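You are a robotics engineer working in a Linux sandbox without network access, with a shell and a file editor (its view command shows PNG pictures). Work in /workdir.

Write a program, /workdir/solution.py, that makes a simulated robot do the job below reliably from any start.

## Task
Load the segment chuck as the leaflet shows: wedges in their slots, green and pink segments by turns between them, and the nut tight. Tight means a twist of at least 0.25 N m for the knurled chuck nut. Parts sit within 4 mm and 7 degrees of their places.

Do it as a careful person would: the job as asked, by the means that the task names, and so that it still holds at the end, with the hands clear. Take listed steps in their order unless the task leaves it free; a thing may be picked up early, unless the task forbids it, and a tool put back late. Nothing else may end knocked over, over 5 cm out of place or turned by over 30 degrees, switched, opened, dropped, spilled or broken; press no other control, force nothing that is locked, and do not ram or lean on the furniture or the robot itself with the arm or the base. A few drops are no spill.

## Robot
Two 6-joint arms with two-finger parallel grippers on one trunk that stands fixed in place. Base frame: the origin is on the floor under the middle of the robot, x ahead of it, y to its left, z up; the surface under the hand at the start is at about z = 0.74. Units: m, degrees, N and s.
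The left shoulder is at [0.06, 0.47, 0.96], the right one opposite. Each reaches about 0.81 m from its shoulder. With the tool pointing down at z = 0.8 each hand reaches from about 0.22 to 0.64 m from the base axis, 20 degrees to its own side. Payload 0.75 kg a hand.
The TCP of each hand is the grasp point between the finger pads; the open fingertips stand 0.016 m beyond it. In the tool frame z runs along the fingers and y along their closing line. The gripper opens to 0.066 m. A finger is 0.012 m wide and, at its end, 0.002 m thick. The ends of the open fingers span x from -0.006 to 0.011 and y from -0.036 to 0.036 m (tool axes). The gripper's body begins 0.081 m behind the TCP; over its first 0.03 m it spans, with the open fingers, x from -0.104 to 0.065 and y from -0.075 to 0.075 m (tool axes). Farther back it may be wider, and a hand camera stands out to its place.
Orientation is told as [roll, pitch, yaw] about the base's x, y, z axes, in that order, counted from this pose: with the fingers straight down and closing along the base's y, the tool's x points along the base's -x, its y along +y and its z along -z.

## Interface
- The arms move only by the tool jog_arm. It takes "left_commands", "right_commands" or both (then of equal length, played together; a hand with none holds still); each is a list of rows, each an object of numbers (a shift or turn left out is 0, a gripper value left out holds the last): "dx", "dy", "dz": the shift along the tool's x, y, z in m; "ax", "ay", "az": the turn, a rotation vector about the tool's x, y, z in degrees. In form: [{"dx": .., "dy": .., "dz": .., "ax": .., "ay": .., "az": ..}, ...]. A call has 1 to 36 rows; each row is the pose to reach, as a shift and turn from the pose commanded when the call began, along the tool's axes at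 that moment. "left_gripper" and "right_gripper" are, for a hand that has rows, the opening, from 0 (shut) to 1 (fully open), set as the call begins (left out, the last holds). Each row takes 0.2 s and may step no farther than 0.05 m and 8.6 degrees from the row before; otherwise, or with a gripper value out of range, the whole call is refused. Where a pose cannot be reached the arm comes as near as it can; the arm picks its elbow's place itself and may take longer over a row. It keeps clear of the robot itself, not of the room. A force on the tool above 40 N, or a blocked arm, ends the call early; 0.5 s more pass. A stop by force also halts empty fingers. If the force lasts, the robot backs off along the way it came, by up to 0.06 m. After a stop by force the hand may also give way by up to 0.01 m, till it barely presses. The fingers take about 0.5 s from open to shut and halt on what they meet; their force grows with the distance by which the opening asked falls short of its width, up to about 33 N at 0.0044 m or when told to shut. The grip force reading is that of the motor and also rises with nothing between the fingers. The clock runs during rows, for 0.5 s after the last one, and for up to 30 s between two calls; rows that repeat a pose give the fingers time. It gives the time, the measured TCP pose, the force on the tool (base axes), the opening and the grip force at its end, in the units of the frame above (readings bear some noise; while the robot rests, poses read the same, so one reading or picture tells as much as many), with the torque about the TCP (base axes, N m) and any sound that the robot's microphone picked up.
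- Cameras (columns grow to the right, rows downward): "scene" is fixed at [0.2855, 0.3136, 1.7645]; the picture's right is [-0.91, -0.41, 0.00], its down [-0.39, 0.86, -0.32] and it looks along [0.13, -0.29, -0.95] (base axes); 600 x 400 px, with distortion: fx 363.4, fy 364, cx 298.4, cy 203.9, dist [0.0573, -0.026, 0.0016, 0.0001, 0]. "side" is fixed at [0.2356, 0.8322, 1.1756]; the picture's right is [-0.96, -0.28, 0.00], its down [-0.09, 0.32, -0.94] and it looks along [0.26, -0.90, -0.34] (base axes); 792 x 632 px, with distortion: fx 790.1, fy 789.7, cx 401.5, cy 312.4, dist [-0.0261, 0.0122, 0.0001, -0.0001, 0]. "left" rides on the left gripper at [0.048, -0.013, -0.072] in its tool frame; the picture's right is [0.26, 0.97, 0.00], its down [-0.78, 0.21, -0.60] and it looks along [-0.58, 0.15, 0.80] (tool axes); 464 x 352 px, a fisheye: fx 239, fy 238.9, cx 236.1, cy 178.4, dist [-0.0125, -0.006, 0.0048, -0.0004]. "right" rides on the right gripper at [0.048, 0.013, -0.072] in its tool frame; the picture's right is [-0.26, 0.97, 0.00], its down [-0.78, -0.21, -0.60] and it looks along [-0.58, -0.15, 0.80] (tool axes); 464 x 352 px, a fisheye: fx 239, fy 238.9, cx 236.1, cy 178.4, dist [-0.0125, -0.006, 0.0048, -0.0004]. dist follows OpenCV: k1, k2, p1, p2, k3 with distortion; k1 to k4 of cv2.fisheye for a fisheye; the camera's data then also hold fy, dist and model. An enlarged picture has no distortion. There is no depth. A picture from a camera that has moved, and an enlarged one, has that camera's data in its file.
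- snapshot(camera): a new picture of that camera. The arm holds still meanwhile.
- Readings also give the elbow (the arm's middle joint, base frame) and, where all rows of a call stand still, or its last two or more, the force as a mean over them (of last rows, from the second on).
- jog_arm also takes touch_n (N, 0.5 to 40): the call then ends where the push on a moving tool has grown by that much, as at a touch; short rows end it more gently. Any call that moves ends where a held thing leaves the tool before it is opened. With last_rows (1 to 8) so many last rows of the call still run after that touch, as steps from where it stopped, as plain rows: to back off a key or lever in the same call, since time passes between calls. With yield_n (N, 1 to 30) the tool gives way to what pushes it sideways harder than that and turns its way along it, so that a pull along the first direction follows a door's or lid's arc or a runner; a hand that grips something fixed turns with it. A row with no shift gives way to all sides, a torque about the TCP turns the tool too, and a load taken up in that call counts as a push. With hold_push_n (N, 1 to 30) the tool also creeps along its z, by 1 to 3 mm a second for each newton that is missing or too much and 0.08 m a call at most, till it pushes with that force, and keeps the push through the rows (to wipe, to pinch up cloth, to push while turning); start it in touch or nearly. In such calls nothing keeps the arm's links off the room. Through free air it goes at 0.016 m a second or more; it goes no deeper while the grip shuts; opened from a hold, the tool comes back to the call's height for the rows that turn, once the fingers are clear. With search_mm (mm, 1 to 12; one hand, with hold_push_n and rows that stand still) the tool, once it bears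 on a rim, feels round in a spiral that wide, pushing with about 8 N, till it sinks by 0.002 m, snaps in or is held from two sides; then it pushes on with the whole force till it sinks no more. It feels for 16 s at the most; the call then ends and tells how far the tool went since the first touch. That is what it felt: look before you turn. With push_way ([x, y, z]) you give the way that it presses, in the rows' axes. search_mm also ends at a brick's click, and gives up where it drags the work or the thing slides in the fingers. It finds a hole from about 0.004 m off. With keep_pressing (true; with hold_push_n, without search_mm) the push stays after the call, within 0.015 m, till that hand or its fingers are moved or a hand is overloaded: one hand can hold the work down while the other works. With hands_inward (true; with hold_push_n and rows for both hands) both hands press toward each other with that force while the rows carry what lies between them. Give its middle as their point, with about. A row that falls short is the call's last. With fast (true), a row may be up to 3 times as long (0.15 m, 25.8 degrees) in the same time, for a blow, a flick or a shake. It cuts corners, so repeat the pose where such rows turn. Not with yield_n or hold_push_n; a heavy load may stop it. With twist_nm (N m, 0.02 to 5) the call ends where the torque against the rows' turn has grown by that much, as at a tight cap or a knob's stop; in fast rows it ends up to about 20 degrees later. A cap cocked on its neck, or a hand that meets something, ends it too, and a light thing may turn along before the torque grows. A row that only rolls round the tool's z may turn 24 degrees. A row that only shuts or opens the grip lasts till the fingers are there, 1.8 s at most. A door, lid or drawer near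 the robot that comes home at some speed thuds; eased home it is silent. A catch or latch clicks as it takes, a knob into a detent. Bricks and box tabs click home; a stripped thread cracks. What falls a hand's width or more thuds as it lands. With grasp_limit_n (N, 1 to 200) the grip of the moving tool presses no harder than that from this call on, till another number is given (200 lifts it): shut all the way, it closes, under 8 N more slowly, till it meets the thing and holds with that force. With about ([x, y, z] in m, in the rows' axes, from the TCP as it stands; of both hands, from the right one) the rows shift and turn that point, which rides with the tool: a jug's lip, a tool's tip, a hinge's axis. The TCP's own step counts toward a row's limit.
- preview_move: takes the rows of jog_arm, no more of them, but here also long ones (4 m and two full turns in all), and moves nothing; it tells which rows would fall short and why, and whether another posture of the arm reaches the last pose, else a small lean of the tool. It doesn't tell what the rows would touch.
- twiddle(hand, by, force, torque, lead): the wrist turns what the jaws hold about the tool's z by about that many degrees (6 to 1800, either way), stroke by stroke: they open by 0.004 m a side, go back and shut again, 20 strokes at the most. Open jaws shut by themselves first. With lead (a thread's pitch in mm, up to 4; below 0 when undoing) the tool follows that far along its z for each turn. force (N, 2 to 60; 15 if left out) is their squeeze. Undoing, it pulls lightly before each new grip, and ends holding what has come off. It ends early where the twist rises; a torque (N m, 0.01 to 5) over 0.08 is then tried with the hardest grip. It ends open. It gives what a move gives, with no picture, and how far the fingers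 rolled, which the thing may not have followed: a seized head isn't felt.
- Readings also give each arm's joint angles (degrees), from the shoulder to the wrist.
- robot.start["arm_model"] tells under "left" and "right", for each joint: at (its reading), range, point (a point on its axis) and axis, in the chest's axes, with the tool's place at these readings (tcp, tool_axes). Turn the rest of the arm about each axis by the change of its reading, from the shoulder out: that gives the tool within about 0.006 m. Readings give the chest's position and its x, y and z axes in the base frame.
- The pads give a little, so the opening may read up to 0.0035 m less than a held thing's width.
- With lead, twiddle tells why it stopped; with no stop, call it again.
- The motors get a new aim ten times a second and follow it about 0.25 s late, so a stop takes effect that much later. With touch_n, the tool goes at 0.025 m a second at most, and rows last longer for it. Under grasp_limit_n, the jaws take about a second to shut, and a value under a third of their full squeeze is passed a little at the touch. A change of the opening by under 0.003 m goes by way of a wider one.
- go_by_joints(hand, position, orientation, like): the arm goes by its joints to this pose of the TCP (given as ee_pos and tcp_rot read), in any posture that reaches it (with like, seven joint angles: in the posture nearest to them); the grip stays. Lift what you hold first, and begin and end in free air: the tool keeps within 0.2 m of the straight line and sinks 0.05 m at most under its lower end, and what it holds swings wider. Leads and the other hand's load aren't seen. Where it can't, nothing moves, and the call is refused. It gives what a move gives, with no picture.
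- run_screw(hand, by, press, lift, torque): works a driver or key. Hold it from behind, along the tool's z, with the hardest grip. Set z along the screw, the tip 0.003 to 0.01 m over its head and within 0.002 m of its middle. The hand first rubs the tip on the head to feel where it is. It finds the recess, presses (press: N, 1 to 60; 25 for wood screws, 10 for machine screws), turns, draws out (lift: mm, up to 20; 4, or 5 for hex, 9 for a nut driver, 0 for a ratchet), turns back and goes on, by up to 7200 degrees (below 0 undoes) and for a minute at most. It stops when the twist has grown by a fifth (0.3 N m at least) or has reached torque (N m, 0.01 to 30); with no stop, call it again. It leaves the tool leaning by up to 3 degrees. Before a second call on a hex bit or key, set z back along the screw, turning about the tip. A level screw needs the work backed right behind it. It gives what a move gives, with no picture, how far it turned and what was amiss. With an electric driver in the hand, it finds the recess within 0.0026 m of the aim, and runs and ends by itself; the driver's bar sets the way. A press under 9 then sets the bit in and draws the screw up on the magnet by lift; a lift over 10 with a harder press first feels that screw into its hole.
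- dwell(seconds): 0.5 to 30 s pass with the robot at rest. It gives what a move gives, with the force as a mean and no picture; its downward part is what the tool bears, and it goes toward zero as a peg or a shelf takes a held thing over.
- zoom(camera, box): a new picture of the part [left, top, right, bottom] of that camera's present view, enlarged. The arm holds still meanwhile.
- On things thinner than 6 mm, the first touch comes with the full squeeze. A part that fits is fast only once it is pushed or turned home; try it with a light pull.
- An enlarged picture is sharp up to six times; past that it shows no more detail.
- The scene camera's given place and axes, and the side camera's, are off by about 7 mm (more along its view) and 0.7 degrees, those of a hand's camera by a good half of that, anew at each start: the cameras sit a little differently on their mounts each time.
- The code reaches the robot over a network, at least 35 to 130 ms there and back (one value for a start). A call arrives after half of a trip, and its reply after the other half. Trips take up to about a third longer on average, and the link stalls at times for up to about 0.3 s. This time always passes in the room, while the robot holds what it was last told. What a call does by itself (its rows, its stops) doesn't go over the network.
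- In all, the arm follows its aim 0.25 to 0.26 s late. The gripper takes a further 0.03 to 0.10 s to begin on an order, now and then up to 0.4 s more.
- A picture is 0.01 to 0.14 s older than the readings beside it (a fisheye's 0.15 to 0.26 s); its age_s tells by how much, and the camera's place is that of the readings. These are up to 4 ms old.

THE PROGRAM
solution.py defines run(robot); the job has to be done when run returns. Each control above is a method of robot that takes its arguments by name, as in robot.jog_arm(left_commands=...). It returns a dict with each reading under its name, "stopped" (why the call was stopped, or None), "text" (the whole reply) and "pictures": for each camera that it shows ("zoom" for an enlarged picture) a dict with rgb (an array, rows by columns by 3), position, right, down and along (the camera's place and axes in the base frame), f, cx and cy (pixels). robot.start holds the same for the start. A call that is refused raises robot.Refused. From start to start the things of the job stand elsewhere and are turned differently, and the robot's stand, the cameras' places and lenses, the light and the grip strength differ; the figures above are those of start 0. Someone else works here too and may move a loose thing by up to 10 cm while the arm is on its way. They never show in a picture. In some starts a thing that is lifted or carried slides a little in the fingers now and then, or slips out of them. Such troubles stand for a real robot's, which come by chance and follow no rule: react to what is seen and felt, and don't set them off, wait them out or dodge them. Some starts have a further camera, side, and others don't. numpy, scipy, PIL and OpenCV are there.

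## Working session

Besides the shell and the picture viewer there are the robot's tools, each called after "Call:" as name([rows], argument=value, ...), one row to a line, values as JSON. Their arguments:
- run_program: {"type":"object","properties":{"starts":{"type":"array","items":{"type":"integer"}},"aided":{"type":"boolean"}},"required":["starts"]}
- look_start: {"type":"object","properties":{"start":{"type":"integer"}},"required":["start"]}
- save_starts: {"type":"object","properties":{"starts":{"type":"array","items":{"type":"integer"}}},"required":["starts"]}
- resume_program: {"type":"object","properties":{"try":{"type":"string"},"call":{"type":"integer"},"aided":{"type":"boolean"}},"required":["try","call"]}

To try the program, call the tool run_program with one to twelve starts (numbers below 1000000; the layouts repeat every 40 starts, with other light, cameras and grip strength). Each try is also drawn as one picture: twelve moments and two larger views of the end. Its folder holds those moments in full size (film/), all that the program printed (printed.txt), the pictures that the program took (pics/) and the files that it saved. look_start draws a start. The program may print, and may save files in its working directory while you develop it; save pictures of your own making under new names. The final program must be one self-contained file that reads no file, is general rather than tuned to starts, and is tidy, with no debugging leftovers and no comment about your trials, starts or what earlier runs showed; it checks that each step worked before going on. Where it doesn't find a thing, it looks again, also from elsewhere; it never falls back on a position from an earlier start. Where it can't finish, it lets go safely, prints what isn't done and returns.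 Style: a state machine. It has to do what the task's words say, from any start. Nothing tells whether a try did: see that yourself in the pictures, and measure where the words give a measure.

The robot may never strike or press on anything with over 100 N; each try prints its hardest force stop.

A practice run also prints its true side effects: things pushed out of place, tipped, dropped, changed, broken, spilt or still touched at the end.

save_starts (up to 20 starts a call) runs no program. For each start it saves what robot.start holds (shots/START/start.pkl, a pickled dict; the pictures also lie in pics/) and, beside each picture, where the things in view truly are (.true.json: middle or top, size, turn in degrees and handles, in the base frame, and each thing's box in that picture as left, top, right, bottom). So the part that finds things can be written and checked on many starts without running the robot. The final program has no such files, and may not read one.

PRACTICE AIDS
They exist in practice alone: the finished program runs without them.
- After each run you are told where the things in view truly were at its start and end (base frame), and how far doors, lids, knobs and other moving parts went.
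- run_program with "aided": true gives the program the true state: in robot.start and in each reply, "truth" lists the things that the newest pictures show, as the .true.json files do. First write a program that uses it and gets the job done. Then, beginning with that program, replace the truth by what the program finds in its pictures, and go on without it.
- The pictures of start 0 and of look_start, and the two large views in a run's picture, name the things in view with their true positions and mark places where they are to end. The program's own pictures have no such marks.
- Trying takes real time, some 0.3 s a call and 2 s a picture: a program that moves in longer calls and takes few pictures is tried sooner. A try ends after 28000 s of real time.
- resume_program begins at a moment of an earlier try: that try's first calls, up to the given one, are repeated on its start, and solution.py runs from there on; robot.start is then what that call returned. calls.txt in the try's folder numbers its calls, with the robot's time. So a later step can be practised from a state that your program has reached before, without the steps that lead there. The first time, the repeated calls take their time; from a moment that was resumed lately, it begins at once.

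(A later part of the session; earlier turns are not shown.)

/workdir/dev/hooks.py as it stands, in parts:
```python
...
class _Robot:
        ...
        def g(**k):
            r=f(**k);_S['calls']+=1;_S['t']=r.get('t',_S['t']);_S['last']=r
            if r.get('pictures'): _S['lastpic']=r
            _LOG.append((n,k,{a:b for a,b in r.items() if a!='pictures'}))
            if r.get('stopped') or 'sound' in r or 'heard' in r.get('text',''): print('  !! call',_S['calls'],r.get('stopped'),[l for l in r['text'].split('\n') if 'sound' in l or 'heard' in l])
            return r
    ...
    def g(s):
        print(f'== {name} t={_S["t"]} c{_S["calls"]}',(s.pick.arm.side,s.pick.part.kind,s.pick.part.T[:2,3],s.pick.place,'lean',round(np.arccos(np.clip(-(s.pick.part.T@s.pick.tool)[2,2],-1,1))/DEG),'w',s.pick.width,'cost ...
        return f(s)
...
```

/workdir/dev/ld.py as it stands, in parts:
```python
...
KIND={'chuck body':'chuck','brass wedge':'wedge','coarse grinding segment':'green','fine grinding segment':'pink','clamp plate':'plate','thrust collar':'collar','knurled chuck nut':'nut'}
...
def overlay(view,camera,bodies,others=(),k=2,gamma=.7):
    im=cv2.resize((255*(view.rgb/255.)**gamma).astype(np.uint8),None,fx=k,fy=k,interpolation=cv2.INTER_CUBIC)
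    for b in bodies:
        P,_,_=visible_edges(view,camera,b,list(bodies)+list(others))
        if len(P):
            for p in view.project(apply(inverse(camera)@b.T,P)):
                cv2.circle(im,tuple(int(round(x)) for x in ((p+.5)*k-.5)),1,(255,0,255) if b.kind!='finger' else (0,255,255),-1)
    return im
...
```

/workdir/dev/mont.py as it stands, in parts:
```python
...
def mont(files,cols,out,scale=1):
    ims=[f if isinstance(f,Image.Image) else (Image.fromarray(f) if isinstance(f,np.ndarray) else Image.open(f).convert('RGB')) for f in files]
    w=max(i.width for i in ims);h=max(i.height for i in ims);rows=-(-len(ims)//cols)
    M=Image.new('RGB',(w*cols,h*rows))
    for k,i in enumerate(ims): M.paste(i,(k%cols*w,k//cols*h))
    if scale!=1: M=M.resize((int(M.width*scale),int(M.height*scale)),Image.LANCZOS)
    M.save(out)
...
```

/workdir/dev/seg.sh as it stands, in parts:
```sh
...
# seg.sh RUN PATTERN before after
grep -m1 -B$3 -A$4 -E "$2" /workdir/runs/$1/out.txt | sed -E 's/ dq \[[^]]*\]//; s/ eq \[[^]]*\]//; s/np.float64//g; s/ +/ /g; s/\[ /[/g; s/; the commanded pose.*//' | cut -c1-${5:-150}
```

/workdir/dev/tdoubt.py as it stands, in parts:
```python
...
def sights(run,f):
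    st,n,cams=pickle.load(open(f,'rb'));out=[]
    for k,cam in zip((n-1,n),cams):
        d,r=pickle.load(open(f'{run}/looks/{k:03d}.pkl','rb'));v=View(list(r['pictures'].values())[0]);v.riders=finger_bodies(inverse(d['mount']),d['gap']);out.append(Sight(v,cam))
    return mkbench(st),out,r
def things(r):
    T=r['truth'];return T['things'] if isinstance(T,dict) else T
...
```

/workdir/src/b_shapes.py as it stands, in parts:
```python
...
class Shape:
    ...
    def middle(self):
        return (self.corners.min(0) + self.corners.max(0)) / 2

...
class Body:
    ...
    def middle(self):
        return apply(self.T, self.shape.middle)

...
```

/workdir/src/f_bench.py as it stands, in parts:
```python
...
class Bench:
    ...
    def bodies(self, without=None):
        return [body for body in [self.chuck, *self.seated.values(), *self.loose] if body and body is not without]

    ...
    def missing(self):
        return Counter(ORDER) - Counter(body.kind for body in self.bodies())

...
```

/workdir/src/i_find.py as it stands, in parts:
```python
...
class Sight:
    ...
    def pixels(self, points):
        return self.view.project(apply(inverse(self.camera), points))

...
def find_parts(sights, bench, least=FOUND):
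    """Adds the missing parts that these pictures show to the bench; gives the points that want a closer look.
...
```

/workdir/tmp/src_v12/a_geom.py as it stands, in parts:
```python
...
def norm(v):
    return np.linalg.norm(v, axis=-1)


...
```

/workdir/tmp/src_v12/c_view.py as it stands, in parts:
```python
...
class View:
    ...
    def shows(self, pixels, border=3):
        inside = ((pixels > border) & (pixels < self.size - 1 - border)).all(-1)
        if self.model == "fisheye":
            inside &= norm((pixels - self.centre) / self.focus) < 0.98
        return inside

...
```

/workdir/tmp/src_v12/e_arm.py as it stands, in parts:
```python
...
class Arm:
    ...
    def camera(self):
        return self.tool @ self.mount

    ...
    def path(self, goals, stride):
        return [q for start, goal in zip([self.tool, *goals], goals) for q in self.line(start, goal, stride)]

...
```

Call:
run_program(starts=[1,6,13,18,27,34], aided=true)

```text
start 1: the program ran to its end; ended at 707 s after 358 calls; force stops 0; side effects: sc nut is still touched; picture: runs/042_start1/film.png
truly, at the start (base frame, m): chuck body middle [0.411, 0.049, 0.787], turned -140.0 degrees; brass wedge middle [0.537, -0.132, 0.755], turned -158.0 degrees; coarse grinding segment middle [0.527, 0.222, 0.782], turned -90.0 degrees; brass wedge middle [0.522, -0.194, 0.755], turned 5.0 degrees; fine grinding segment middle [0.395, 0.255, 0.782], turned -167.0 degrees; brass wedge middle [0.595, -0.293, 0.755], turned -13.0 degrees; coarse grinding segment middle [0.529, 0.29, 0.782], turned 180.0 degrees; brass wedge middle [0.411, -0.134, 0.755], turned -1.0 degrees; fine grinding segment middle [0.293, 0.243, 0.782], turned 167.0 degrees; brass wedge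 middle [0.373, -0.208, 0.755], turned -68.0 degrees; coarse grinding segment middle [0.522, 0.392, 0.782], turned -153.0 degrees; brass wedge middle [0.467, -0.29, 0.755], turned -148.0 degrees; fine grinding segment middle [0.423, 0.382, 0.782], turned -167.0 degrees; clamp plate middle [0.299, 0.425, 0.753], turned -27.0 degrees; thrust collar middle [0.469, -0.385, 0.744], turned -14.0 degrees; knurled chuck nut middle [0.271, -0.228, 0.749], turned 66.0 degrees
truly, at the end (base frame, m): chuck body middle [0.411, 0.049, 0.787], turned -140.0 degrees; brass wedge middle [0.537, -0.132, 0.755], turned -158.0 degrees; coarse grinding segment middle [0.527, 0.222, 0.782], turned -90.0 degrees; brass wedge middle [0.522, -0.194, 0.755], turned 5.0 degrees; fine grinding segment middle [0.395, 0.255, 0.782], turned -167.0 degrees; brass wedge middle [0.595, -0.293, 0.755], turned -13.0 degrees; coarse grinding segment middle [0.529, 0.29, 0.782], turned 180.0 degrees; brass wedge middle [0.411, -0.134, 0.755], turned -1.0 degrees; fine grinding segment middle [0.293, 0.243, 0.782], turned 167.0 degrees; brass wedge middle [0.373, -0.208, 0.755], turned -68.0 degrees; coarse grinding segment middle [0.522, 0.392, 0.782], turned -153.0 degrees; brass wedge middle [0.467, -0.29, 0.755], turned -148.0 degrees; fine grinding segment middle [0.423, 0.382, 0.782], turned -167.0 degrees; clamp plate middle [0.299, 0.425, 0.753], turned -27.0 degrees; thrust collar middle [0.514, -0.389, 0.754], turned 138.0 degrees; knurled chuck nut middle [0.372, -0.391, 0.782], turned -174.0 degrees
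how as it should.; TIME LIMIT; Not done: 6 wedge not in place, 3 green not in place, 3 pink not in place, 1 plate not in; END ---pp-  BAD wedge:165mm/78 green:135mm/160 wedge:206mm/85 pink:141mm/123;

start 6: the program ran to its end; ended at 365 s after 186 calls; force stops 0; side effects: none; picture: runs/042_start6/film.png
truly, at the start (base frame, m): chuck body middle [0.369, 0.055, 0.787], turned 82.0 degrees; brass wedge middle [0.544, -0.106, 0.755], turned -60.0 degrees; coarse grinding segment middle [0.509, 0.254, 0.782], turned -160.0 degrees; brass wedge middle [0.49, -0.234, 0.755], turned -48.0 degrees; fine grinding segment middle [0.405, 0.225, 0.782], turned -158.0 degrees; brass wedge middle [0.541, -0.327, 0.755], turned 25.0 degrees; coarse grinding segment middle [0.519, 0.34, 0.782], turned -168.0 degrees; brass wedge middle [0.408, -0.152, 0.755], turned -10.0 degrees; fine grinding segment middle [0.457, 0.339, 0.782], turned 30.0 degrees; brass wedge middle [0.396, -0.214, 0.755], turned -22.0 degrees; coarse grinding segment middle [0.507, 0.437, 0.782], turned -88.0 degrees; brass wedge middle [0.372, -0.319, 0.755], turned -47.0 degrees; fine grinding segment middle [0.408, 0.47, 0.782], turned -149.0 degrees; clamp plate middle [0.289, 0.333, 0.753], turned -66.0 degrees; thrust collar middle [0.486, -0.121, 0.744], turned 169.0 degrees; knurled chuck nut middle [0.269, -0.135, 0.749], turned 129.0 degrees
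truly, at the end (base frame, m): chuck body middle [0.369, 0.055, 0.787], turned 82.0 degrees; brass wedge middle [0.544, -0.106, 0.755], turned -60.0 degrees; coarse grinding segment middle [0.509, 0.254, 0.782], turned -160.0 degrees; brass wedge middle [0.49, -0.234, 0.755], turned -48.0 degrees; fine grinding segment middle [0.405, 0.225, 0.782], turned -158.0 degrees; brass wedge middle [0.541, -0.327, 0.755], turned 25.0 degrees; coarse grinding segment middle [0.519, 0.34, 0.782], turned -168.0 degrees; brass wedge middle [0.408, -0.152, 0.755], turned -10.0 degrees; fine grinding segment middle [0.457, 0.339, 0.782], turned 30.0 degrees; brass wedge middle [0.396, -0.214, 0.755], turned -22.0 degrees; coarse grinding segment middle [0.507, 0.437, 0.782], turned -88.0 degrees; brass wedge middle [0.372, -0.319, 0.755], turned -47.0 degrees; fine grinding segment middle [0.408, 0.47, 0.782], turned -149.0 degrees; clamp plate middle [0.289, 0.333, 0.753], turned -66.0 degrees; thrust collar middle [0.274, -0.174, 0.754], turned 44.0 degrees; knurled chuck nut middle [0.458, -0.417, 0.749], turned 52.0 degrees
1} {'collar': 90, 'nut': 180}; Not done: 6 wedge not in place, 3 green not in place, 3 pink not in place, 1 plate not in; END p----g  BAD wedge:175mm/22 green:167mm/148 wedge:260mm/10 pink:111mm/150;

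start 13: the program ran to its end; ended at 323 s after 174 calls; force stops 0; side effects: none; picture: runs/042_start13/film.png
truly, at the start (base frame, m): chuck body middle [0.435, 0.004, 0.787], turned 168.0 degrees; brass wedge middle [0.484, -0.206, 0.755], turned -3.0 degrees; coarse grinding segment middle [0.535, 0.192, 0.782], turned -159.0 degrees; brass wedge middle [0.525, -0.29, 0.755], turned -25.0 degrees; fine grinding segment middle [0.392, 0.214, 0.782], turned 148.0 degrees; brass wedge middle [0.594, -0.357, 0.755], turned 24.0 degrees; coarse grinding segment middle [0.62, 0.281, 0.782], turned -169.0 degrees; brass wedge middle [0.313, -0.179, 0.755], turned 6.0 degrees; fine grinding segment middle [0.457, 0.301, 0.782], turned 7.0 degrees; brass wedge middle [0.449, -0.283, 0.755], turned -50.0 degrees; coarse grinding segment middle [0.621, 0.37, 0.782], turned -164.0 degrees; brass wedge middle [0.374, -0.24, 0.755], turned 30.0 degrees; fine grinding segment middle [0.405, 0.428, 0.782], turned 176.0 degrees; clamp plate middle [0.277, 0.328, 0.753], turned -108.0 degrees; thrust collar middle [0.571, -0.189, 0.744], turned -178.0 degrees; knurled chuck nut middle [0.339, -0.35, 0.749], turned 79.0 degrees
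truly, at the end (base frame, m): chuck body middle [0.435, 0.004, 0.787], turned 168.0 degrees; brass wedge middle [0.484, -0.206, 0.755], turned -3.0 degrees; coarse grinding segment middle [0.535, 0.192, 0.782], turned -159.0 degrees; brass wedge middle [0.525, -0.29, 0.755], turned -25.0 degrees; fine grinding segment middle [0.392, 0.214, 0.782], turned 148.0 degrees; brass wedge middle [0.594, -0.357, 0.755], turned 24.0 degrees; coarse grinding segment middle [0.62, 0.281, 0.782], turned -169.0 degrees; brass wedge middle [0.313, -0.179, 0.755], turned 6.0 degrees; fine grinding segment middle [0.457, 0.301, 0.782], turned 7.0 degrees; brass wedge middle [0.449, -0.283, 0.755], turned -50.0 degrees; coarse grinding segment middle [0.621, 0.37, 0.782], turned -164.0 degrees; brass wedge middle [0.374, -0.24, 0.755], turned 30.0 degrees; fine grinding segment middle [0.405, 0.428, 0.782], turned 176.0 degrees; clamp plate middle [0.277, 0.328, 0.753], turned -108.0 degrees; thrust collar middle [0.481, -0.418, 0.754], turned -27.0 degrees; knurled chuck nut middle [0.424, -0.146, 0.749], turned -16.0 degrees
': 1} {'collar': 90, 'nut': 0}; Not done: 6 wedge not in place, 3 green not in place, 3 pink not in place, 1 plate not in; END ----p-  BAD wedge:153mm/69 green:141mm/123 wedge:244mm/47 pink:148mm/70;

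start 18: the program ran to its end; ended at 313 s after 187 calls; force stops 0; side effects: none; picture: runs/042_start18/film.png
truly, at the start (base frame, m): chuck body middle [0.495, 0.025, 0.787], turned -84.0 degrees; brass wedge middle [0.631, -0.154, 0.755], turned -6.0 degrees; coarse grinding segment middle [0.618, 0.187, 0.782], turned 178.0 degrees; brass wedge middle [0.621, -0.258, 0.755], turned -61.0 degrees; fine grinding segment middle [0.568, 0.198, 0.782], turned -168.0 degrees; brass wedge middle [0.74, -0.299, 0.755], turned -36.0 degrees; coarse grinding segment middle [0.612, 0.309, 0.782], turned -165.0 degrees; brass wedge middle [0.472, -0.202, 0.755], turned -21.0 degrees; fine grinding segment middle [0.514, 0.302, 0.782], turned 179.0 degrees; brass wedge middle [0.397, -0.158, 0.755], turned -19.0 degrees; coarse grinding segment middle [0.64, 0.403, 0.782], turned -39.0 degrees; brass wedge middle [0.506, -0.371, 0.755], turned 131.0 degrees; fine grinding segment middle [0.544, 0.41, 0.782], turned 159.0 degrees; clamp plate middle [0.4, 0.308, 0.753], turned 139.0 degrees; thrust collar middle [0.365, -0.229, 0.744], turned 166.0 degrees; knurled chuck nut middle [0.495, -0.279, 0.749], turned 75.0 degrees
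truly, at the end (base frame, m): chuck body middle [0.495, 0.025, 0.787], turned -84.0 degrees; brass wedge middle [0.631, -0.154, 0.755], turned -6.0 degrees; coarse grinding segment middle [0.618, 0.187, 0.782], turned 178.0 degrees; brass wedge middle [0.621, -0.258, 0.755], turned -61.0 degrees; fine grinding segment middle [0.568, 0.198, 0.782], turned -168.0 degrees; brass wedge middle [0.74, -0.299, 0.755], turned -36.0 degrees; coarse grinding segment middle [0.612, 0.309, 0.782], turned -165.0 degrees; brass wedge middle [0.472, -0.202, 0.755], turned -21.0 degrees; fine grinding segment middle [0.514, 0.302, 0.782], turned 179.0 degrees; brass wedge middle [0.397, -0.158, 0.755], turned -19.0 degrees; coarse grinding segment middle [0.64, 0.403, 0.782], turned -39.0 degrees; brass wedge middle [0.506, -0.371, 0.755], turned 131.0 degrees; fine grinding segment middle [0.544, 0.41, 0.782], turned 159.0 degrees; clamp plate middle [0.4, 0.308, 0.753], turned 139.0 degrees; thrust collar middle [0.35, -0.05, 0.744], turned -72.0 degrees; knurled chuck nut middle [0.526, -0.115, 0.749], turned -105.0 degrees
DO 2; SET 90 180; WRONG 180 0; Not done: 6 wedge not in place, 3 green not in place, 3 pink not in place, 1 plate not in; END --p---  BAD wedge:172mm/18 green:130mm/112 wedge:250mm/23 pink:111mm/126;

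start 27: the program ran to its end; ended at 100 s after 71 calls; force stops 0; side effects: none; picture: runs/042_start27/film.png
truly, at the start (base frame, m): chuck body middle [0.437, -0.044, 0.787], turned 90.0 degrees; brass wedge middle [0.601, -0.224, 0.755], turned -20.0 degrees; coarse grinding segment middle [0.508, 0.145, 0.782], turned -177.0 degrees; brass wedge middle [0.536, -0.299, 0.755], turned -40.0 degrees; fine grinding segment middle [0.424, 0.126, 0.782], turned 156.0 degrees; brass wedge middle [0.562, -0.393, 0.755], turned 6.0 degrees; coarse grinding segment middle [0.581, 0.133, 0.782], turned -162.0 degrees; brass wedge middle [0.466, -0.196, 0.755], turned 16.0 degrees; fine grinding segment middle [0.424, 0.231, 0.782], turned 155.0 degrees; brass wedge middle [0.343, -0.185, 0.755], turned -91.0 degrees; coarse grinding segment middle [0.545, 0.344, 0.782], turned -37.0 degrees; brass wedge middle [0.455, -0.293, 0.755], turned 18.0 degrees; fine grinding segment middle [0.464, 0.319, 0.782], turned 175.0 degrees; clamp plate middle [0.318, 0.286, 0.753], turned 179.0 degrees; thrust collar middle [0.588, -0.095, 0.744], turned -9.0 degrees; knurled chuck nut middle [0.336, -0.296, 0.749], turned 102.0 degrees
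truly, at the end (base frame, m): chuck body middle [0.437, -0.044, 0.787], turned 90.0 degrees; brass wedge middle [0.601, -0.224, 0.755], turned -20.0 degrees; coarse grinding segment middle [0.508, 0.145, 0.782], turned -177.0 degrees; brass wedge middle [0.536, -0.299, 0.755], turned -40.0 degrees; fine grinding segment middle [0.424, 0.126, 0.782], turned 156.0 degrees; brass wedge middle [0.562, -0.393, 0.755], turned 6.0 degrees; coarse grinding segment middle [0.581, 0.133, 0.782], turned -162.0 degrees; brass wedge middle [0.466, -0.196, 0.755], turned 16.0 degrees; fine grinding segment middle [0.424, 0.231, 0.782], turned 155.0 degrees; brass wedge middle [0.343, -0.185, 0.755], turned -91.0 degrees; coarse grinding segment middle [0.545, 0.344, 0.782], turned -37.0 degrees; brass wedge middle [0.455, -0.293, 0.755], turned 18.0 degrees; fine grinding segment middle [0.464, 0.319, 0.782], turned 175.0 degrees; clamp plate middle [0.318, 0.286, 0.753], turned 179.0 degrees; thrust collar middle [0.588, -0.095, 0.744], turned -9.0 degrees; knurled chuck nut middle [0.328, -0.306, 0.749], turned 99.0 degrees
 nopick nut; SET 0 0; FINE 0 0; Not done: 6 wedge not in place, 3 green not in place, 3 pink not in place, 1 plate not in; END p----p  BAD wedge:184mm/10 green:127mm/123 wedge:216mm/50 pink:107mm/36;

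start 34: the program ran to its end; ended at 854 s after 440 calls; force stops 1, the hardest at 40 N; side effects: none; picture: runs/042_start34/film.png
truly, at the start (base frame, m): chuck body middle [0.524, -0.155, 0.787], turned -126.0 degrees; brass wedge middle [0.62, -0.348, 0.755], turned 16.0 degrees; coarse grinding segment middle [0.567, 0.046, 0.782], turned 175.0 degrees; brass wedge middle [0.669, -0.43, 0.755], turned 16.0 degrees; fine grinding segment middle [0.501, 0.033, 0.782], turned 179.0 degrees; brass wedge middle [0.624, -0.498, 0.755], turned -6.0 degrees; coarse grinding segment middle [0.638, 0.114, 0.782], turned 135.0 degrees; brass wedge middle [0.54, -0.327, 0.755], turned 3.0 degrees; fine grinding segment middle [0.429, 0.039, 0.782], turned -37.0 degrees; brass wedge middle [0.388, -0.35, 0.755], turned -5.0 degrees; coarse grinding segment middle [0.735, 0.203, 0.782], turned 110.0 degrees; brass wedge middle [0.444, -0.524, 0.755], turned 129.0 degrees; fine grinding segment middle [0.549, 0.277, 0.782], turned 175.0 degrees; clamp plate middle [0.397, 0.175, 0.753], turned -11.0 degrees; thrust collar middle [0.373, -0.475, 0.744], turned -122.0 degrees; knurled chuck nut middle [0.519, -0.42, 0.749], turned 61.0 degrees
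truly, at the end (base frame, m): chuck body middle [0.524, -0.155, 0.787], turned -126.0 degrees; brass wedge middle [0.62, -0.348, 0.755], turned 16.0 degrees; coarse grinding segment middle [0.567, 0.046, 0.782], turned 175.0 degrees; brass wedge middle [0.669, -0.43, 0.755], turned 16.0 degrees; fine grinding segment middle [0.501, 0.033, 0.782], turned 179.0 degrees; brass wedge middle [0.624, -0.498, 0.755], turned -6.0 degrees; coarse grinding segment middle [0.638, 0.114, 0.782], turned 135.0 degrees; brass wedge middle [0.54, -0.327, 0.755], turned 3.0 degrees; fine grinding segment middle [0.429, 0.039, 0.782], turned -37.0 degrees; brass wedge middle [0.388, -0.35, 0.755], turned -5.0 degrees; coarse grinding segment middle [0.735, 0.203, 0.782], turned 110.0 degrees; brass wedge middle [0.444, -0.524, 0.755], turned 129.0 degrees; fine grinding segment middle [0.549, 0.277, 0.782], turned 175.0 degrees; clamp plate middle [0.397, 0.175, 0.753], turned -11.0 degrees; thrust collar middle [0.369, -0.479, 0.744], turned -119.0 degrees; knurled chuck nut middle [0.498, -0.437, 0.76], turned 78.0 degrees
 show as it should.; TIME LIMIT; Not done: 6 wedge not in place, 3 green not in place, 3 pink not in place, 1 plate not in; END ---pp-  BAD wedge:152mm/82 green:130mm/91 wedge:248mm/82 pink:116mm/95;
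```

```bash
cd /workdir; for s in 1 6 13 18 27 34; do echo "#### $s"; grep -E "^(Trouble|TODO|SET|FINE|WRONG|MISSING|nopick|EXC| TILT|== take|  other_way|  found|  !!)" runs/042_start$s/out.txt | sed -E 's/array\(//; s/np.float64//g; s/ chuck \[.*//; s/hints .* unsure/unsure/' | cut -c1-150 | head -44; done
```

```text
#### 1
  found 15 [] missing {} unsure False lost False
 TILT {'collar': 0, 'nut': 0} {'nut': (1.0), 'collar': (1.0)}
TODO 1
== take t=41.9 c21 ('right', 'nut', [ 0.26, -0.26]), None, 'lean', 40, 'w', (0.0424), 'cost', (8.1))
  other_way_up False 1.0
Trouble: the nut does not show as it should.
  found 14 [] missing {'nut': 1} unsure False lost False
  found 0 [] missing {'nut': 1} unsure False lost False
  found 1 [('nut', [0.364, -0.417, 0.761], 90, True)] missing {} unsure False lost False
 TILT {'collar': 0, 'nut': 90} {'nut': (0.0), 'collar': (1.0)}
== take t=108.9 c64 ('right', 'collar', [ 0.46, -0.41]), None, 'lean', 40, 'w', (0.03), 'cost', (8.7))
 TILT {'collar': 90, 'nut': 90} {'nut': (0.0), 'collar': (-0.01)}
SET 90 90
  found 13 [] missing {'collar': 1, 'nut': 1} unsure False lost False
  found 0 [] missing {'collar': 1, 'nut': 1} unsure False lost False
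  found 1 [('nut', [0.364, -0.422, 0.761], 90, True)] missing {'collar': 1} unsure False lost False
  found 0 [] missing {'collar': 1} unsure False lost False
  found 0 [] missing {'collar': 1} unsure False lost False
  found 0 [] missing {'collar': 1} unsure False lost False
  found 0 [] missing {'collar': 1} unsure False lost False
  found 0 [] missing {'collar': 1} unsure False lost False
  found 0 [] missing {'collar': 1} unsure False lost False
  found 0 [] missing {'collar': 1} unsure False lost False
  found 0 [] missing {'collar': 1} unsure False lost False
  found 0 [] missing {'collar': 1} unsure False lost False
  found 0 [] missing {'collar': 1} unsure False lost False
  found 0 [] missing {'collar': 1} unsure False lost False
  found 0 [] missing {'collar': 1} unsure False lost False
  found 0 [] missing {'collar': 1} unsure False lost False
  found 0 [] missing {'collar': 1} unsure False lost False
  found 0 [] missing {'collar': 1} unsure False lost False
  found 1 [('collar', [0.704, -0.632, 0.755], 90, True)] missing {} unsure False lost False
 TILT {'collar': 90, 'nut': 90} {'nut': (-0.0), 'collar': (-0.0)}
== take t=319.7 c166 ('right', 'collar', [ 0.71, -0.63]), None, 'lean', 44, 'w', (0.03), 'cost', (24.4))
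Trouble: the collar does not show as it should.
  found 13 [] missing {'collar': 1, 'nut': 1} unsure False lost False
  found 0 [] missing {'collar': 1, 'nut': 1} unsure False lost False
  found 0 [] missing {'collar': 1, 'nut': 1} unsure False lost False
  found 1 [('nut', [0.363, -0.416, 0.761], 90, True)] missing {'collar': 1} unsure False lost False
  found 1 [('collar', [0.669, -0.632, 0.755], 90, True)] missing {} unsure False lost False
 TILT {'collar': 90, 'nut': 90} {'nut': (0.0), 'collar': (-0.0)}
== take t=385.4 c200 ('right', 'collar', [ 0.67, -0.63]), None, 'lean', 42, 'w', (0.03), 'cost', (22.5))
Trouble: the collar does not show as it should.
  found 13 [] missing {'collar': 1, 'nut': 1} unsure False lost False
#### 6
  found 15 [] missing {} unsure False lost False
 TILT {'collar': 0, 'nut': 0} {'nut': (1.0), 'collar': (1.0)}
TODO 2
== take t=41.4 c21 ('right', 'nut', [ 0.27, -0.13]), None, 'lean', 40, 'w', (0.0424), 'cost', (9.7))
  other_way_up False 1.0
 TILT {'collar': 0, 'nut': 90} {'nut': (0.01), 'collar': (1.0)}
== take t=77.3 c42 ('right', 'nut', [ 0.46, -0.42]), None, 'lean', 48, 'w', (0.0424), 'cost', (13.1))
  other_way_up False -0.0
 TILT {'collar': 0, 'nut': 180} {'nut': (-1.0), 'collar': (1.0)}
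== take t=114.6 c65 ('right', 'collar', [ 0.48, -0.12]), None, 'lean', 40, 'w', (0.03), 'cost', (11.5))
 TILT {'collar': 90, 'nut': 180} {'nut': (-1.0), 'collar': (-0.01)}
SET 90 180
  found 13 [] missing {'collar': 1, 'nut': 1} unsure False lost False
  found 0 [] missing {'collar': 1, 'nut': 1} unsure False lost False
  found 1 [('nut', [0.45, -0.42, 0.749], 0, True)] missing {'collar': 1} unsure False lost False
  found 0 [] missing {'collar': 1} unsure False lost False
  found 0 [] missing {'collar': 1} unsure False lost False
  found 0 [] missing {'collar': 1} unsure False lost False
  found 0 [] missing {'collar': 1} unsure False lost False
  found 0 [] missing {'collar': 1} unsure False lost False
  found 0 [] missing {'collar': 1} unsure False lost False
  found 0 [] missing {'collar': 1} unsure False lost False
  found 0 [] missing {'collar': 1} unsure False lost False
  found 0 [] missing {'collar': 1} unsure False lost False
  found 0 [] missing {'collar': 1} unsure False lost False
  found 0 [] missing {'collar': 1} unsure False lost False
  found 0 [] missing {'collar': 1} unsure False lost False
  found 0 [] missing {'collar': 1} unsure False lost False
  found 0 [] missing {'collar': 1} unsure False lost False
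  found 0 [] missing {'collar': 1} unsure False lost False
  found 0 [] missing {'collar': 1} unsure False lost False
  found 0 [] missing {'collar': 1} unsure False lost False
 TILT {'collar': 90, 'nut': 180} {'nut': (1.0)}
MISSING {'collar': 1} {'collar': 90, 'nut': 180}
#### 13
  found 15 [] missing {} unsure False lost False
 TILT {'collar': 0, 'nut': 0} {'nut': (1.0), 'collar': (1.0)}
TODO 1
== take t=40.4 c21 ('right', 'nut', [ 0.34, -0.36]), None, 'lean', 40, 'w', (0.0424), 'cost', (6.8))
  other_way_up False 1.0
 TILT {'collar': 0, 'nut': 90} {'nut': (0.0), 'collar': (1.0)}
== take t=72.8 c43 ('right', 'collar', [ 0.57, -0.19]), None, 'lean', 40, 'w', (0.03), 'cost', (10.2))
 TILT {'collar': 90, 'nut': 90} {'nut': (0.0), 'collar': (-0.01)}
SET 90 90
  found 13 [] missing {'collar': 1, 'nut': 1} unsure False lost False
  found 0 [] missing {'collar': 1, 'nut': 1} unsure False lost False
  found 0 [] missing {'collar': 1, 'nut': 1} unsure False lost False
  found 0 [] missing {'collar': 1, 'nut': 1} unsure False lost False
  found 0 [] missing {'collar': 1, 'nut': 1} unsure False lost False
  found 1 [('nut', [0.328, -0.422, 0.761], 90, True)] missing {'collar': 1} unsure False lost False
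  found 0 [] missing {'collar': 1} unsure False lost False
  found 0 [] missing {'collar': 1} unsure False lost False
  found 0 [] missing {'collar': 1} unsure False lost False
  found 0 [] missing {'collar': 1} unsure False lost False
  found 0 [] missing {'collar': 1} unsure False lost False
  found 0 [] missing {'collar': 1} unsure False lost False
  found 0 [] missing {'collar': 1} unsure False lost False
  found 0 [] missing {'collar': 1} unsure False lost False
  found 0 [] missing {'collar': 1} unsure False lost False
  found 0 [] missing {'collar': 1} unsure False lost False
  found 0 [] missing {'collar': 1} unsure False lost False
  found 0 [] missing {'collar': 1} unsure False lost False
  found 0 [] missing {'collar': 1} unsure False lost False
  found 0 [] missing {'collar': 1} unsure False lost False
 TILT {'collar': 90, 'nut': 90} {'nut': (0.01)}
== take t=292.3 c154 ('right', 'nut', [ 0.33, -0.41]), None, 'lean', 50, 'w', (0.0424), 'cost', (73.2))
  other_way_up False 0.01
 TILT {'collar': 90, 'nut': 0} {'nut': (1.0)}
MISSING {'collar': 1} {'collar': 90, 'nut': 0}
#### 18
  found 15 [] missing {} unsure False lost False
 TILT {'collar': 0, 'nut': 0} {'nut': (1.0), 'collar': (1.0)}
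TODO 2
== take t=41.9 c21 ('right', 'nut', [ 0.51, -0.28]), None, 'lean', 40, 'w', (0.0424), 'cost', (8.9))
  other_way_up False 1.0
 TILT {'collar': 0, 'nut': 90} {'nut': (0.02), 'collar': (1.0)}
== take t=78.3 c44 ('right', 'nut', [ 0.42, -0.41]), None, 'lean', 49, 'w', (0.0424), 'cost', (8.7))
  other_way_up False -0.0
 TILT {'collar': 0, 'nut': 180} {'nut': (-1.0), 'collar': (1.0)}
== take t=109.8 c64 ('right', 'collar', [ 0.38, -0.23]), None, 'lean', 40, 'w', (0.03), 'cost', (9.0))
 TILT {'collar': 90, 'nut': 180} {'nut': (-1.0), 'collar': (-0.01)}
SET 90 180
  found 14 [] missing {'collar': 1} unsure False lost False
  found 1 [('collar', [0.423, -0.304, 0.755], 90, True)] missing {} unsure False lost False
 TILT {'collar': 90, 'nut': 180} {'nut': (1.0), 'collar': (-0.0)}
== take t=166.1 c100 ('right', 'collar', [ 0.42, -0.3 ]), None, 'lean', 42, 'w', (0.03), 'cost', (22.8))
 TILT {'collar': 180, 'nut': 180} {'nut': (1.0), 'collar': (1.0)}
== take t=204.7 c119 ('right', 'nut', [ 0.42, -0.42]), None, 'lean', 0, 'w', (0.0424), 'cost', (69.0))
  other_way_up True 1.0
 TILT {'collar': 180, 'nut': 180} {'nut': (-1.0), 'collar': (1.0)}
== take t=215.0 c126 ('right', 'nut', [ 0.42, -0.42]), None, 'lean', 36, 'w', (0.0424), 'cost', (124.4))
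  other_way_up False -1.0
 TILT {'collar': 180, 'nut': 90} {'nut': (0.03), 'collar': (1.0)}
== take t=252.1 c147 ('right', 'nut', [ 0.42, -0.43]), None, 'lean', 50, 'w', (0.0424), 'cost', (84.3))
  other_way_up False 0.0
 TILT {'collar': 180, 'nut': 0} {'nut': (1.0), 'collar': (1.0)}
== take t=284.8 c166 ('right', 'nut', [ 0.57, -0.21]), None, 'lean', 16, 'w', (0.0424), 'cost', (67.7))
  other_way_up False 1.0
 TILT {'collar': 180, 'nut': 0} {'nut': (1.0), 'collar': (1.0)}
WRONG 180 0
#### 27
  found 15 [] missing {} unsure False lost False
 TILT {'collar': 0, 'nut': 0} {'nut': (1.0), 'collar': (1.0)}
TODO 0
== take t=41.9 c21 ('right', 'nut', [ 0.34, -0.29]), None, 'lean', 40, 'w', (0.0424), 'cost', (7.7))
Trouble: the nut does not show as it should.
  found 15 [] missing {} unsure False lost False
 TILT {'collar': 0, 'nut': 0} {'nut': (1.0), 'collar': (1.0)}
nopick nut
SET 0 0
  found 15 [] missing {} unsure False lost False
 TILT {'collar': 0, 'nut': 0} {'nut': (1.0), 'collar': (1.0)}
== take t=62.8 c51 ('right', 'nut', [ 0.4 , -0.25]), None, 'lean', 0, 'w', (0.0424), 'cost', (15.4))
  other_way_up False 1.0
 TILT {'collar': 0, 'nut': 0} {'nut': (1.0), 'collar': (1.0)}
FINE 0 0
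#### 34
  found 15 [] missing {} unsure False lost False
 TILT {'collar': 0, 'nut': 0} {'nut': (1.0), 'collar': (1.0)}
TODO 2
== take t=40.0 c21 ('right', 'nut', [ 0.5 , -0.41]), None, 'lean', 40, 'w', (0.0424), 'cost', (8.8))
  other_way_up False 1.0
Trouble: the nut does not show as it should.
  found 14 [] missing {'nut': 1} unsure False lost False
  found 0 [] missing {'nut': 1} unsure False lost False
  found 0 [] missing {'nut': 1} unsure False lost False
  found 0 [] missing {'nut': 1} unsure False lost False
  found 0 [] missing {'nut': 1} unsure False lost False
  found 0 [] missing {'nut': 1} unsure False lost False
  found 0 [] missing {'nut': 1} unsure False lost False
  found 0 [] missing {'nut': 1} unsure False lost False
  found 0 [] missing {'nut': 1} unsure False lost False
  found 0 [] missing {'nut': 1} unsure False lost False
  found 0 [] missing {'nut': 1} unsure False lost False
  found 0 [] missing {'nut': 1} unsure False lost False
  found 0 [] missing {'nut': 1} unsure False lost False
  found 0 [] missing {'nut': 1} unsure False lost False
  found 0 [] missing {'nut': 1} unsure False lost False
  found 0 [] missing {'nut': 1} unsure False lost False
  found 0 [] missing {'nut': 1} unsure False lost False
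  found 0 [] missing {'nut': 1} unsure False lost False
  found 1 [('nut', [0.482, -0.43, 0.761], 90, True)] missing {} unsure False lost False
 TILT {'collar': 0, 'nut': 90} {'nut': (-0.01), 'collar': (1.0)}
nopick nut
== take t=249.8 c128 ('right', 'collar', [ 0.36, -0.47]), None, 'lean', 40, 'w', (0.03), 'cost', (10.4))
  !! call 136 stopped in row 1 (right hand): the force on the tool passed its limit at 40 N (the readings are from after the stop); the commanded pose
Trouble: the right arm stopped in row 1 (right hand): the force on the tool passed its limit at 40 N (the readings are from after the stop); the comma
  found 14 [] missing {'nut': 1} unsure False lost False
  found 0 [] missing {'nut': 1} unsure False lost False
  found 0 [] missing {'nut': 1} unsure False lost False
  found 0 [] missing {'nut': 1} unsure False lost False
  found 0 [] missing {'nut': 1} unsure False lost False
  found 0 [] missing {'nut': 1} unsure False lost False
  found 0 [] missing {'nut': 1} unsure False lost False
  found 0 [] missing {'nut': 1} unsure False lost False
  found 0 [] missing {'nut': 1} unsure False lost False
  found 0 [] missing {'nut': 1} unsure False lost False
  found 0 [] missing {'nut': 1} unsure False lost False
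  found 0 [] missing {'nut': 1} unsure False lost False
  found 0 [] missing {'nut': 1} unsure False lost False
  found 0 [] missing {'nut': 1} unsure False lost False
```

```bash
cd /workdir; grep -A16 "== take t=249.8" runs/042_start34/out.txt | cut -c1-175; grep -E "found" runs/042_start34/out.txt | sed -n '2,5p' | cut -c1-140;  grep -E "found" runs/042_start6/out.txt | sed -n '2,5p' | cut -c1-160; ls runs/042_start{34,6,13}/find_*.pkl | awk -F/ '{printf "%s/%s ", substr($2,10),$3}' | cut -c1-900; cat dev/tdoubt.py | head -20
```

```text
== take t=249.8 c128 ('right', 'collar', array([ 0.36, -0.47]), None, 'lean', 40, 'w', np.float64(0.03), 'cost', np.float64(10.4))
    mv c129 19r to [ 355.7 -459.9  137.9] err [3.2 0.2 5.9] dq [ 30.6 -19.9  51.5 -54.6 -17.3 -13.1] eq [-0.11 -0.93 -0.21 -0.3   0.09  0.1 ] F [2.7, 1.9, -1.6] g 48.0
  look 46 c130 r  cam [ 0.1 -0.6 -0.5 -0.1  0.4  0.1] we0.84/120 we0.71/153 we0.87/120 we0.92/94 co0.97/116 nu0.89/40 0.2s
    mv c131 8r to [ 351.6 -459.    34.5] err [-0.4  1.3 -0. ] dq [  0.1  20.4   1.2 -17.1 -10.   25.1] eq [ 0.32  0.03  0.03  0.02  0.09 -0.09] F [-1.9, -0.6, 1.6] g 48.0
  look 47 c132 r  cam [ 0.3 -1.1  0.9 -0.7  0.4 -0. ] we0.82/120 co0.81/117 nu0.85/117 0.1s
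    mv c133 5r to [ 352.6 -459.4   18.2] err [0.9 0.4 2.6] dq [ 0.2  4.3 -0.9 -3.6 -0.2  5.7] eq [ 0.07 -0.42 -0.19  0.81  0.34 -1.05] F [-5.9, 2.0, 14.1] g 48.7
    mv c134 2r to [ 352.3 -459.4   18.2] err [0.6 0.4 2.7] dq [-0.1  0.4  0.2 -0.7 -0.4  0.9] eq [ 0.26 -0.37  0.08  0.02  0.47 -0.24] F [-3.0, 4.9, 15.8] g 48.3
    mv c135 2r to [ 352.5 -459.5   18.2] err [0.8 0.4 2.7] dq [-0.3  0.4 -0.1 -0.  -0.5  0.2] eq [ 0.25 -0.31 -0.12  0.44  0.61 -0.28] F [-5.5, 1.8, 17.8] g 48.4
  !! call 136 stopped in row 1 (right hand): the force on the tool passed its limit at 40 N (the readings are from after the stop); the commanded pose is now the measured one 
Trouble: the right arm stopped in row 1 (right hand): the force on the tool passed its limit at 40 N (the readings are from after the stop); the commanded pose is now the meas
== recover t=263.7 c136 
    mv c140 7r to [ 347.7 -462.9   47.3] err [-1.4 -0.7 -1.2] dq [ 0.  -6.6  1.   5.5  1.7 -7.6] eq [ 0.05  0.24  0.15 -0.12  0.05  0.5 ] F [1.9, 0.6, -3.1] g 41.7
== survey t=268.8 c140 
    mv c142 36r to [ 224.8 -639.3  250.8] err [-4.6  0.8  0.3] dq [-69.1 -40.3 -14.   69.   29.7  30.8] eq [-0.39 -1.06  0.89 -0.26 -0.24  0.1 ] F [0.7, -0.1, -1.4] g 41.7
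  found 14 [] missing {'nut': 1} hints [[0.48, -0.43], [0.35, -0.47]] unsure False lost False chuck [0.508, -0.149] edge 0.279 2.6s
== search t=277.1 c151 
    mv c152 13r to [ 386.7 -380.4  165.6] err [ 2.4  1.3 -4.4] dq [ 57.2  24.3 -10.    0.4 -14.4  38.2] eq [ 0.49  1.08 -0.5  -0.79 -0.21  1.42] F [-2.4, -0.6, 1.0] g 65.7
  found 14 [] missing {'nut': 1} hints [[0.48, -0.43], [0.36, -0.47]] unsure False lost False chuck [0.508, -0.149] edge 0.279 2.6s
  found 0 [] missing {'nut': 1} hints [[0.48, -0.43]] unsure False lost False chuck [0.508, -0.149] edge 0.279 0.4s
  found 0 [] missing {'nut': 1} hints [[0.48, -0.43], [0.43, -0.76]] unsure False lost False chuck [0.508, -0.149] edge 0.279 1.0s
  found 0 [] missing {'nut': 1} hints [[0.48, -0.44], [0.36, -0.78]] unsure False lost False chuck [0.508, -0.149] edge 0.279 0.5s
  found 13 [] missing {'collar': 1, 'nut': 1} hints [[0.44, -0.4], [0.3, 0.67]] unsure False lost False chuck [0.369, 0.052] edge 0.194 2.8s
  found 0 [] missing {'collar': 1, 'nut': 1} hints [[0.44, -0.41]] unsure False lost False chuck [0.369, 0.052] edge 0.194 1.8s
  found 1 [('nut', [0.45, -0.42, 0.749], 0, True)] missing {'collar': 1} hints [] unsure False lost False chuck [0.369, 0.052] edge 0.194 0.2s
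  found 0 [] missing {'collar': 1} hints [[0.19, 0.58]] unsure False lost False chuck [0.369, 0.052] edge 0.194 0.2s
13/find_079.pkl 13/find_083.pkl 13/find_087.pkl 13/find_091.pkl 13/find_095.pkl 13/find_099.pkl 13/find_103.pkl 13/find_107.pkl 13/find_112.pkl 13/find_116.pkl 13/find_120.pkl 13/find_124.pkl 13/find_128.pkl 13/find_133.pkl 13/find_137.pkl 13/find_141.pkl 13/find_145.pkl 13/find_149.pkl 13/find_153.pkl 34/find_057.pkl 34/find_061.pkl 34/find_065.pkl 34/find_069.pkl 34/find_073.pkl 34/find_077.pkl 34/find_081.pkl 34/find_085.pkl 34/find_089.pkl 34/find_094.pkl 34/find_098.pkl 34/find_102.pkl 34/find_106.pkl 34/find_111.pkl 34/find_115.pkl 34/find_119.pkl 34/find_123.pkl 34/find_127.pkl 34/find_155.pkl 34/find_159.pkl 34/find_163.pkl 34/find_167.pkl 34/find_171.pkl 34/find_175.pkl 34/find_179.pkl 34/find_183.pkl 34/find_187.pkl 34/find_192.pkl 34/find_196.pkl 34/find_200.pkl 34/find_204.pkl 34/find_209.pkl 34/find_213.pkl 34/find_217.pkl 34/find_221.pkl 34/find_225.pkl 34/find_240.pkl 34/f
from ld import *
def mkbench(st):
    b=Bench();bd=lambda x:x and Body(x[0],x[1].copy())
    b.chuck=bd(st['chuck']);b.leaflet=bd(st['leaflet']);b.edge=st['edge'];b.loose=[bd(x) for x in st['loose']];b.seated={k:bd(x) for k,x in st['seated'].items()};return b
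def sights(run,f):
    st,n,cams=pickle.load(open(f,'rb'));out=[]
    for k,cam in zip((n-1,n),cams):
        d,r=pickle.load(open(f'{run}/looks/{k:03d}.pkl','rb'));v=View(list(r['pictures'].values())[0]);v.riders=finger_bodies(inverse(d['mount']),d['gap']);out.append(Sight(v,cam))
    return mkbench(st),out,r
def things(r):
    T=r['truth'];return T['things'] if isinstance(T,dict) else T
def good(part,T):
    t=min((t for t in T if KIND[t['name']]==part.kind),key=lambda t:norm(part.middle-t['centre']),default=None)
    return t is not None and norm(part.middle-t['centre'])<.012 and t['tilt']<4 and abs(part.middle[2]-t['centre'][2])<.004
if __name__=='__main__':
  for f in sorted(sum((glob.glob(f'/workdir/runs/{p}*/find_*.pkl') for p in sys.argv[1:]),[])):
    run=os.path.dirname(f);b,S,r=sights(run,f);parts=list(b.seated.values())
    if not parts or norm((S[0].camera[:3,3]-b.chuck.middle)[:2])>.25: continue
    res=[]
    for s in S:
```

```bash
cd /workdir && cat > dev/t20.py <<'E'
from tdoubt import *
import __main__
log=[]
_tg=try_guess
def tg(s,b,body,fr):
    f=_tg(s,b,body,fr);log.append((f,body));return f
find_parts.__globals__['try_guess']=tg
def cases(pat):
  for f in sorted(glob.glob(f'/workdir/runs/{pat}/find_*.pkl')):
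    run=os.path.dirname(f);b,S,r=sights(run,f)
    T=[t for t in things(r) if KIND[t['name']] in b.missing() and 60<t['tilt']<120]
    T=[t for t in T if all(s.view.shows(s.pixels(np.array(t['centre'])),25) and norm(s.camera[:3,3]-t['centre'])<.36 for s in S)]
    yield f,b,S,T,things(r)
if __name__=='__main__':
  ims=[];n=Counter()
  for f,b,S,T,A in cases(sys.argv[1]):
    log.clear();old=b.bodies();miss=b.missing();find_parts(S,b);new=[x for x in b.bodies() if x not in old]
    for x in new:
        if min([norm(x.middle-t['centre']) for t in A if KIND[t['name']]==x.kind]+[1])>.05: print('FALSE',f[18:-4],x.kind,x.middle.round(2),[(round(g.support,2),round(g.merit)) for g,_ in log if g.body is x]);n['false']+=1
    for t in T:
        k=KIND[t['name']];near=[g for g,_ in log if g.body.kind==k and norm(g.body.middle-t['centre'])<.05];ok=any(x.kind==k and norm(x.middle-t['centre'])<.05 for x in new);n[k,ok]+=1
        if len(sys.argv)>2: print(f[18:-4],k,ok,[(round(g.support,2),round(g.body.T[2,2])) for g in near][:8])
        if not ok and len(ims)<16 and n[k,ok]%2:
            for s in S:
                p=s.pixels(np.array(t['centre'])).astype(int);I=np.pad(overlay(s.view,s.camera,[g.body for g in sorted(near,key=lambda g:-g.merit)[:1]],k=3,gamma=.6),((150,150),(150,150),(0,0)));ims.append(I[p[1]*3+30:p[1]*3+270,p[0]*3+30:p[0]*3+270])
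  print(n);ims and mont(ims,8,'tmp/m.png',.9)
E
python3 dev/t20.py '042*' v | sed 's/np.float64//g' | cut -c1-130 | awk 'NR<=22||/FALSE|Counter/'
```

```text
start1/find_059 nut False [(0, 0), (0, 0), (0, 0), (0, 0), (0, 0), (0, 0), (0, 0), (0, 0)]
start1/find_063 nut True [((0.79), 0), ((0.81), 0), ((0.82), 0), ((0.79), 0)]
start1/find_095 nut False [(0, 0), (0, 0), (0, 0), (0, 0), (0, 0), (0, 0), (0, 0), (0, 0)]
start1/find_099 collar False []
start1/find_099 nut True [(0, 0), (0, 0), (0, 0), (0, 0), (0, 0), (0, 0), (0, 0), (0, 0)]
start1/find_103 collar False [(0, 0), (0, 0), (0, 0), (0, 0), (0, 0), (0, 0), (0, 0), (0, 0)]
start1/find_107 collar False [(0, 0), (0, 0), (0, 0), (0, 0), (0, 0), (0, 0), (0, 0), (0, 0)]
start1/find_111 collar False [(0, 0), (0, 0), (0, 0), (0, 0)]
start1/find_115 collar False [(0, 0), (0, 0), (0, 0), (0, 0), (0, 0), (0, 0), (0, 0), (0, 0)]
start1/find_119 collar False [(0, 0), (0, 0), (0, 0), (0, 0)]
start1/find_123 collar False [(0, 0), (0, 0), (0, 0), (0, 0), (0, 0), (0, 0), (0, 0), (0, 0)]
start1/find_161 collar False [(0, 0), (0, 0), (0, 0), (0, 0), (0, 0), (0, 0), (0, 0), (0, 0)]
FALSE start1/find_165 collar [ 0.7  -0.63  0.75] [((0.74), 6)]
start1/find_165 collar False [(0, 0), (0, 0), (0, 0), (0, 0)]
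start1/find_187 nut False [(0, 0), (0, 0), (0, 0), (0, 0), (0, 0), (0, 0), (0, 0), (0, 0)]
start1/find_191 collar False []
start1/find_191 nut False [(0, 0), (0, 0), (0, 0), (0, 0), (0, 0), (0, 0), (0, 0), (0, 0)]
start1/find_195 collar False [(0, 0), (0, 0), (0, 0), (0, 0), (0, 0), (0, 0), (0, 0), (0, 0)]
start1/find_195 nut True [((0.76), 0), ((0.85), 0), ((0.85), 0), ((0.76), 0)]
FALSE start1/find_199 collar [ 0.67 -0.63  0.76] [((0.67), 9)]
start1/find_199 collar False [(0, 0), (0, 0), (0, 0), (0, 0)]
start1/find_221 nut False [(0, 0), (0, 0), (0, 0), (0, 0), (0, 0), (0, 0), (0, 0), (0, 0)]
FALSE start1/find_249 collar [ 0.38 -0.64  0.76] [((0.71), 11)]
FALSE start34/find_347 nut [ 0.43 -0.8   0.76] [((0.63), 30)]
Counter({('nut', False): 46, ('collar', False): 42, ('nut', True): 10, 'false': 4, ('collar', True): 1})
```

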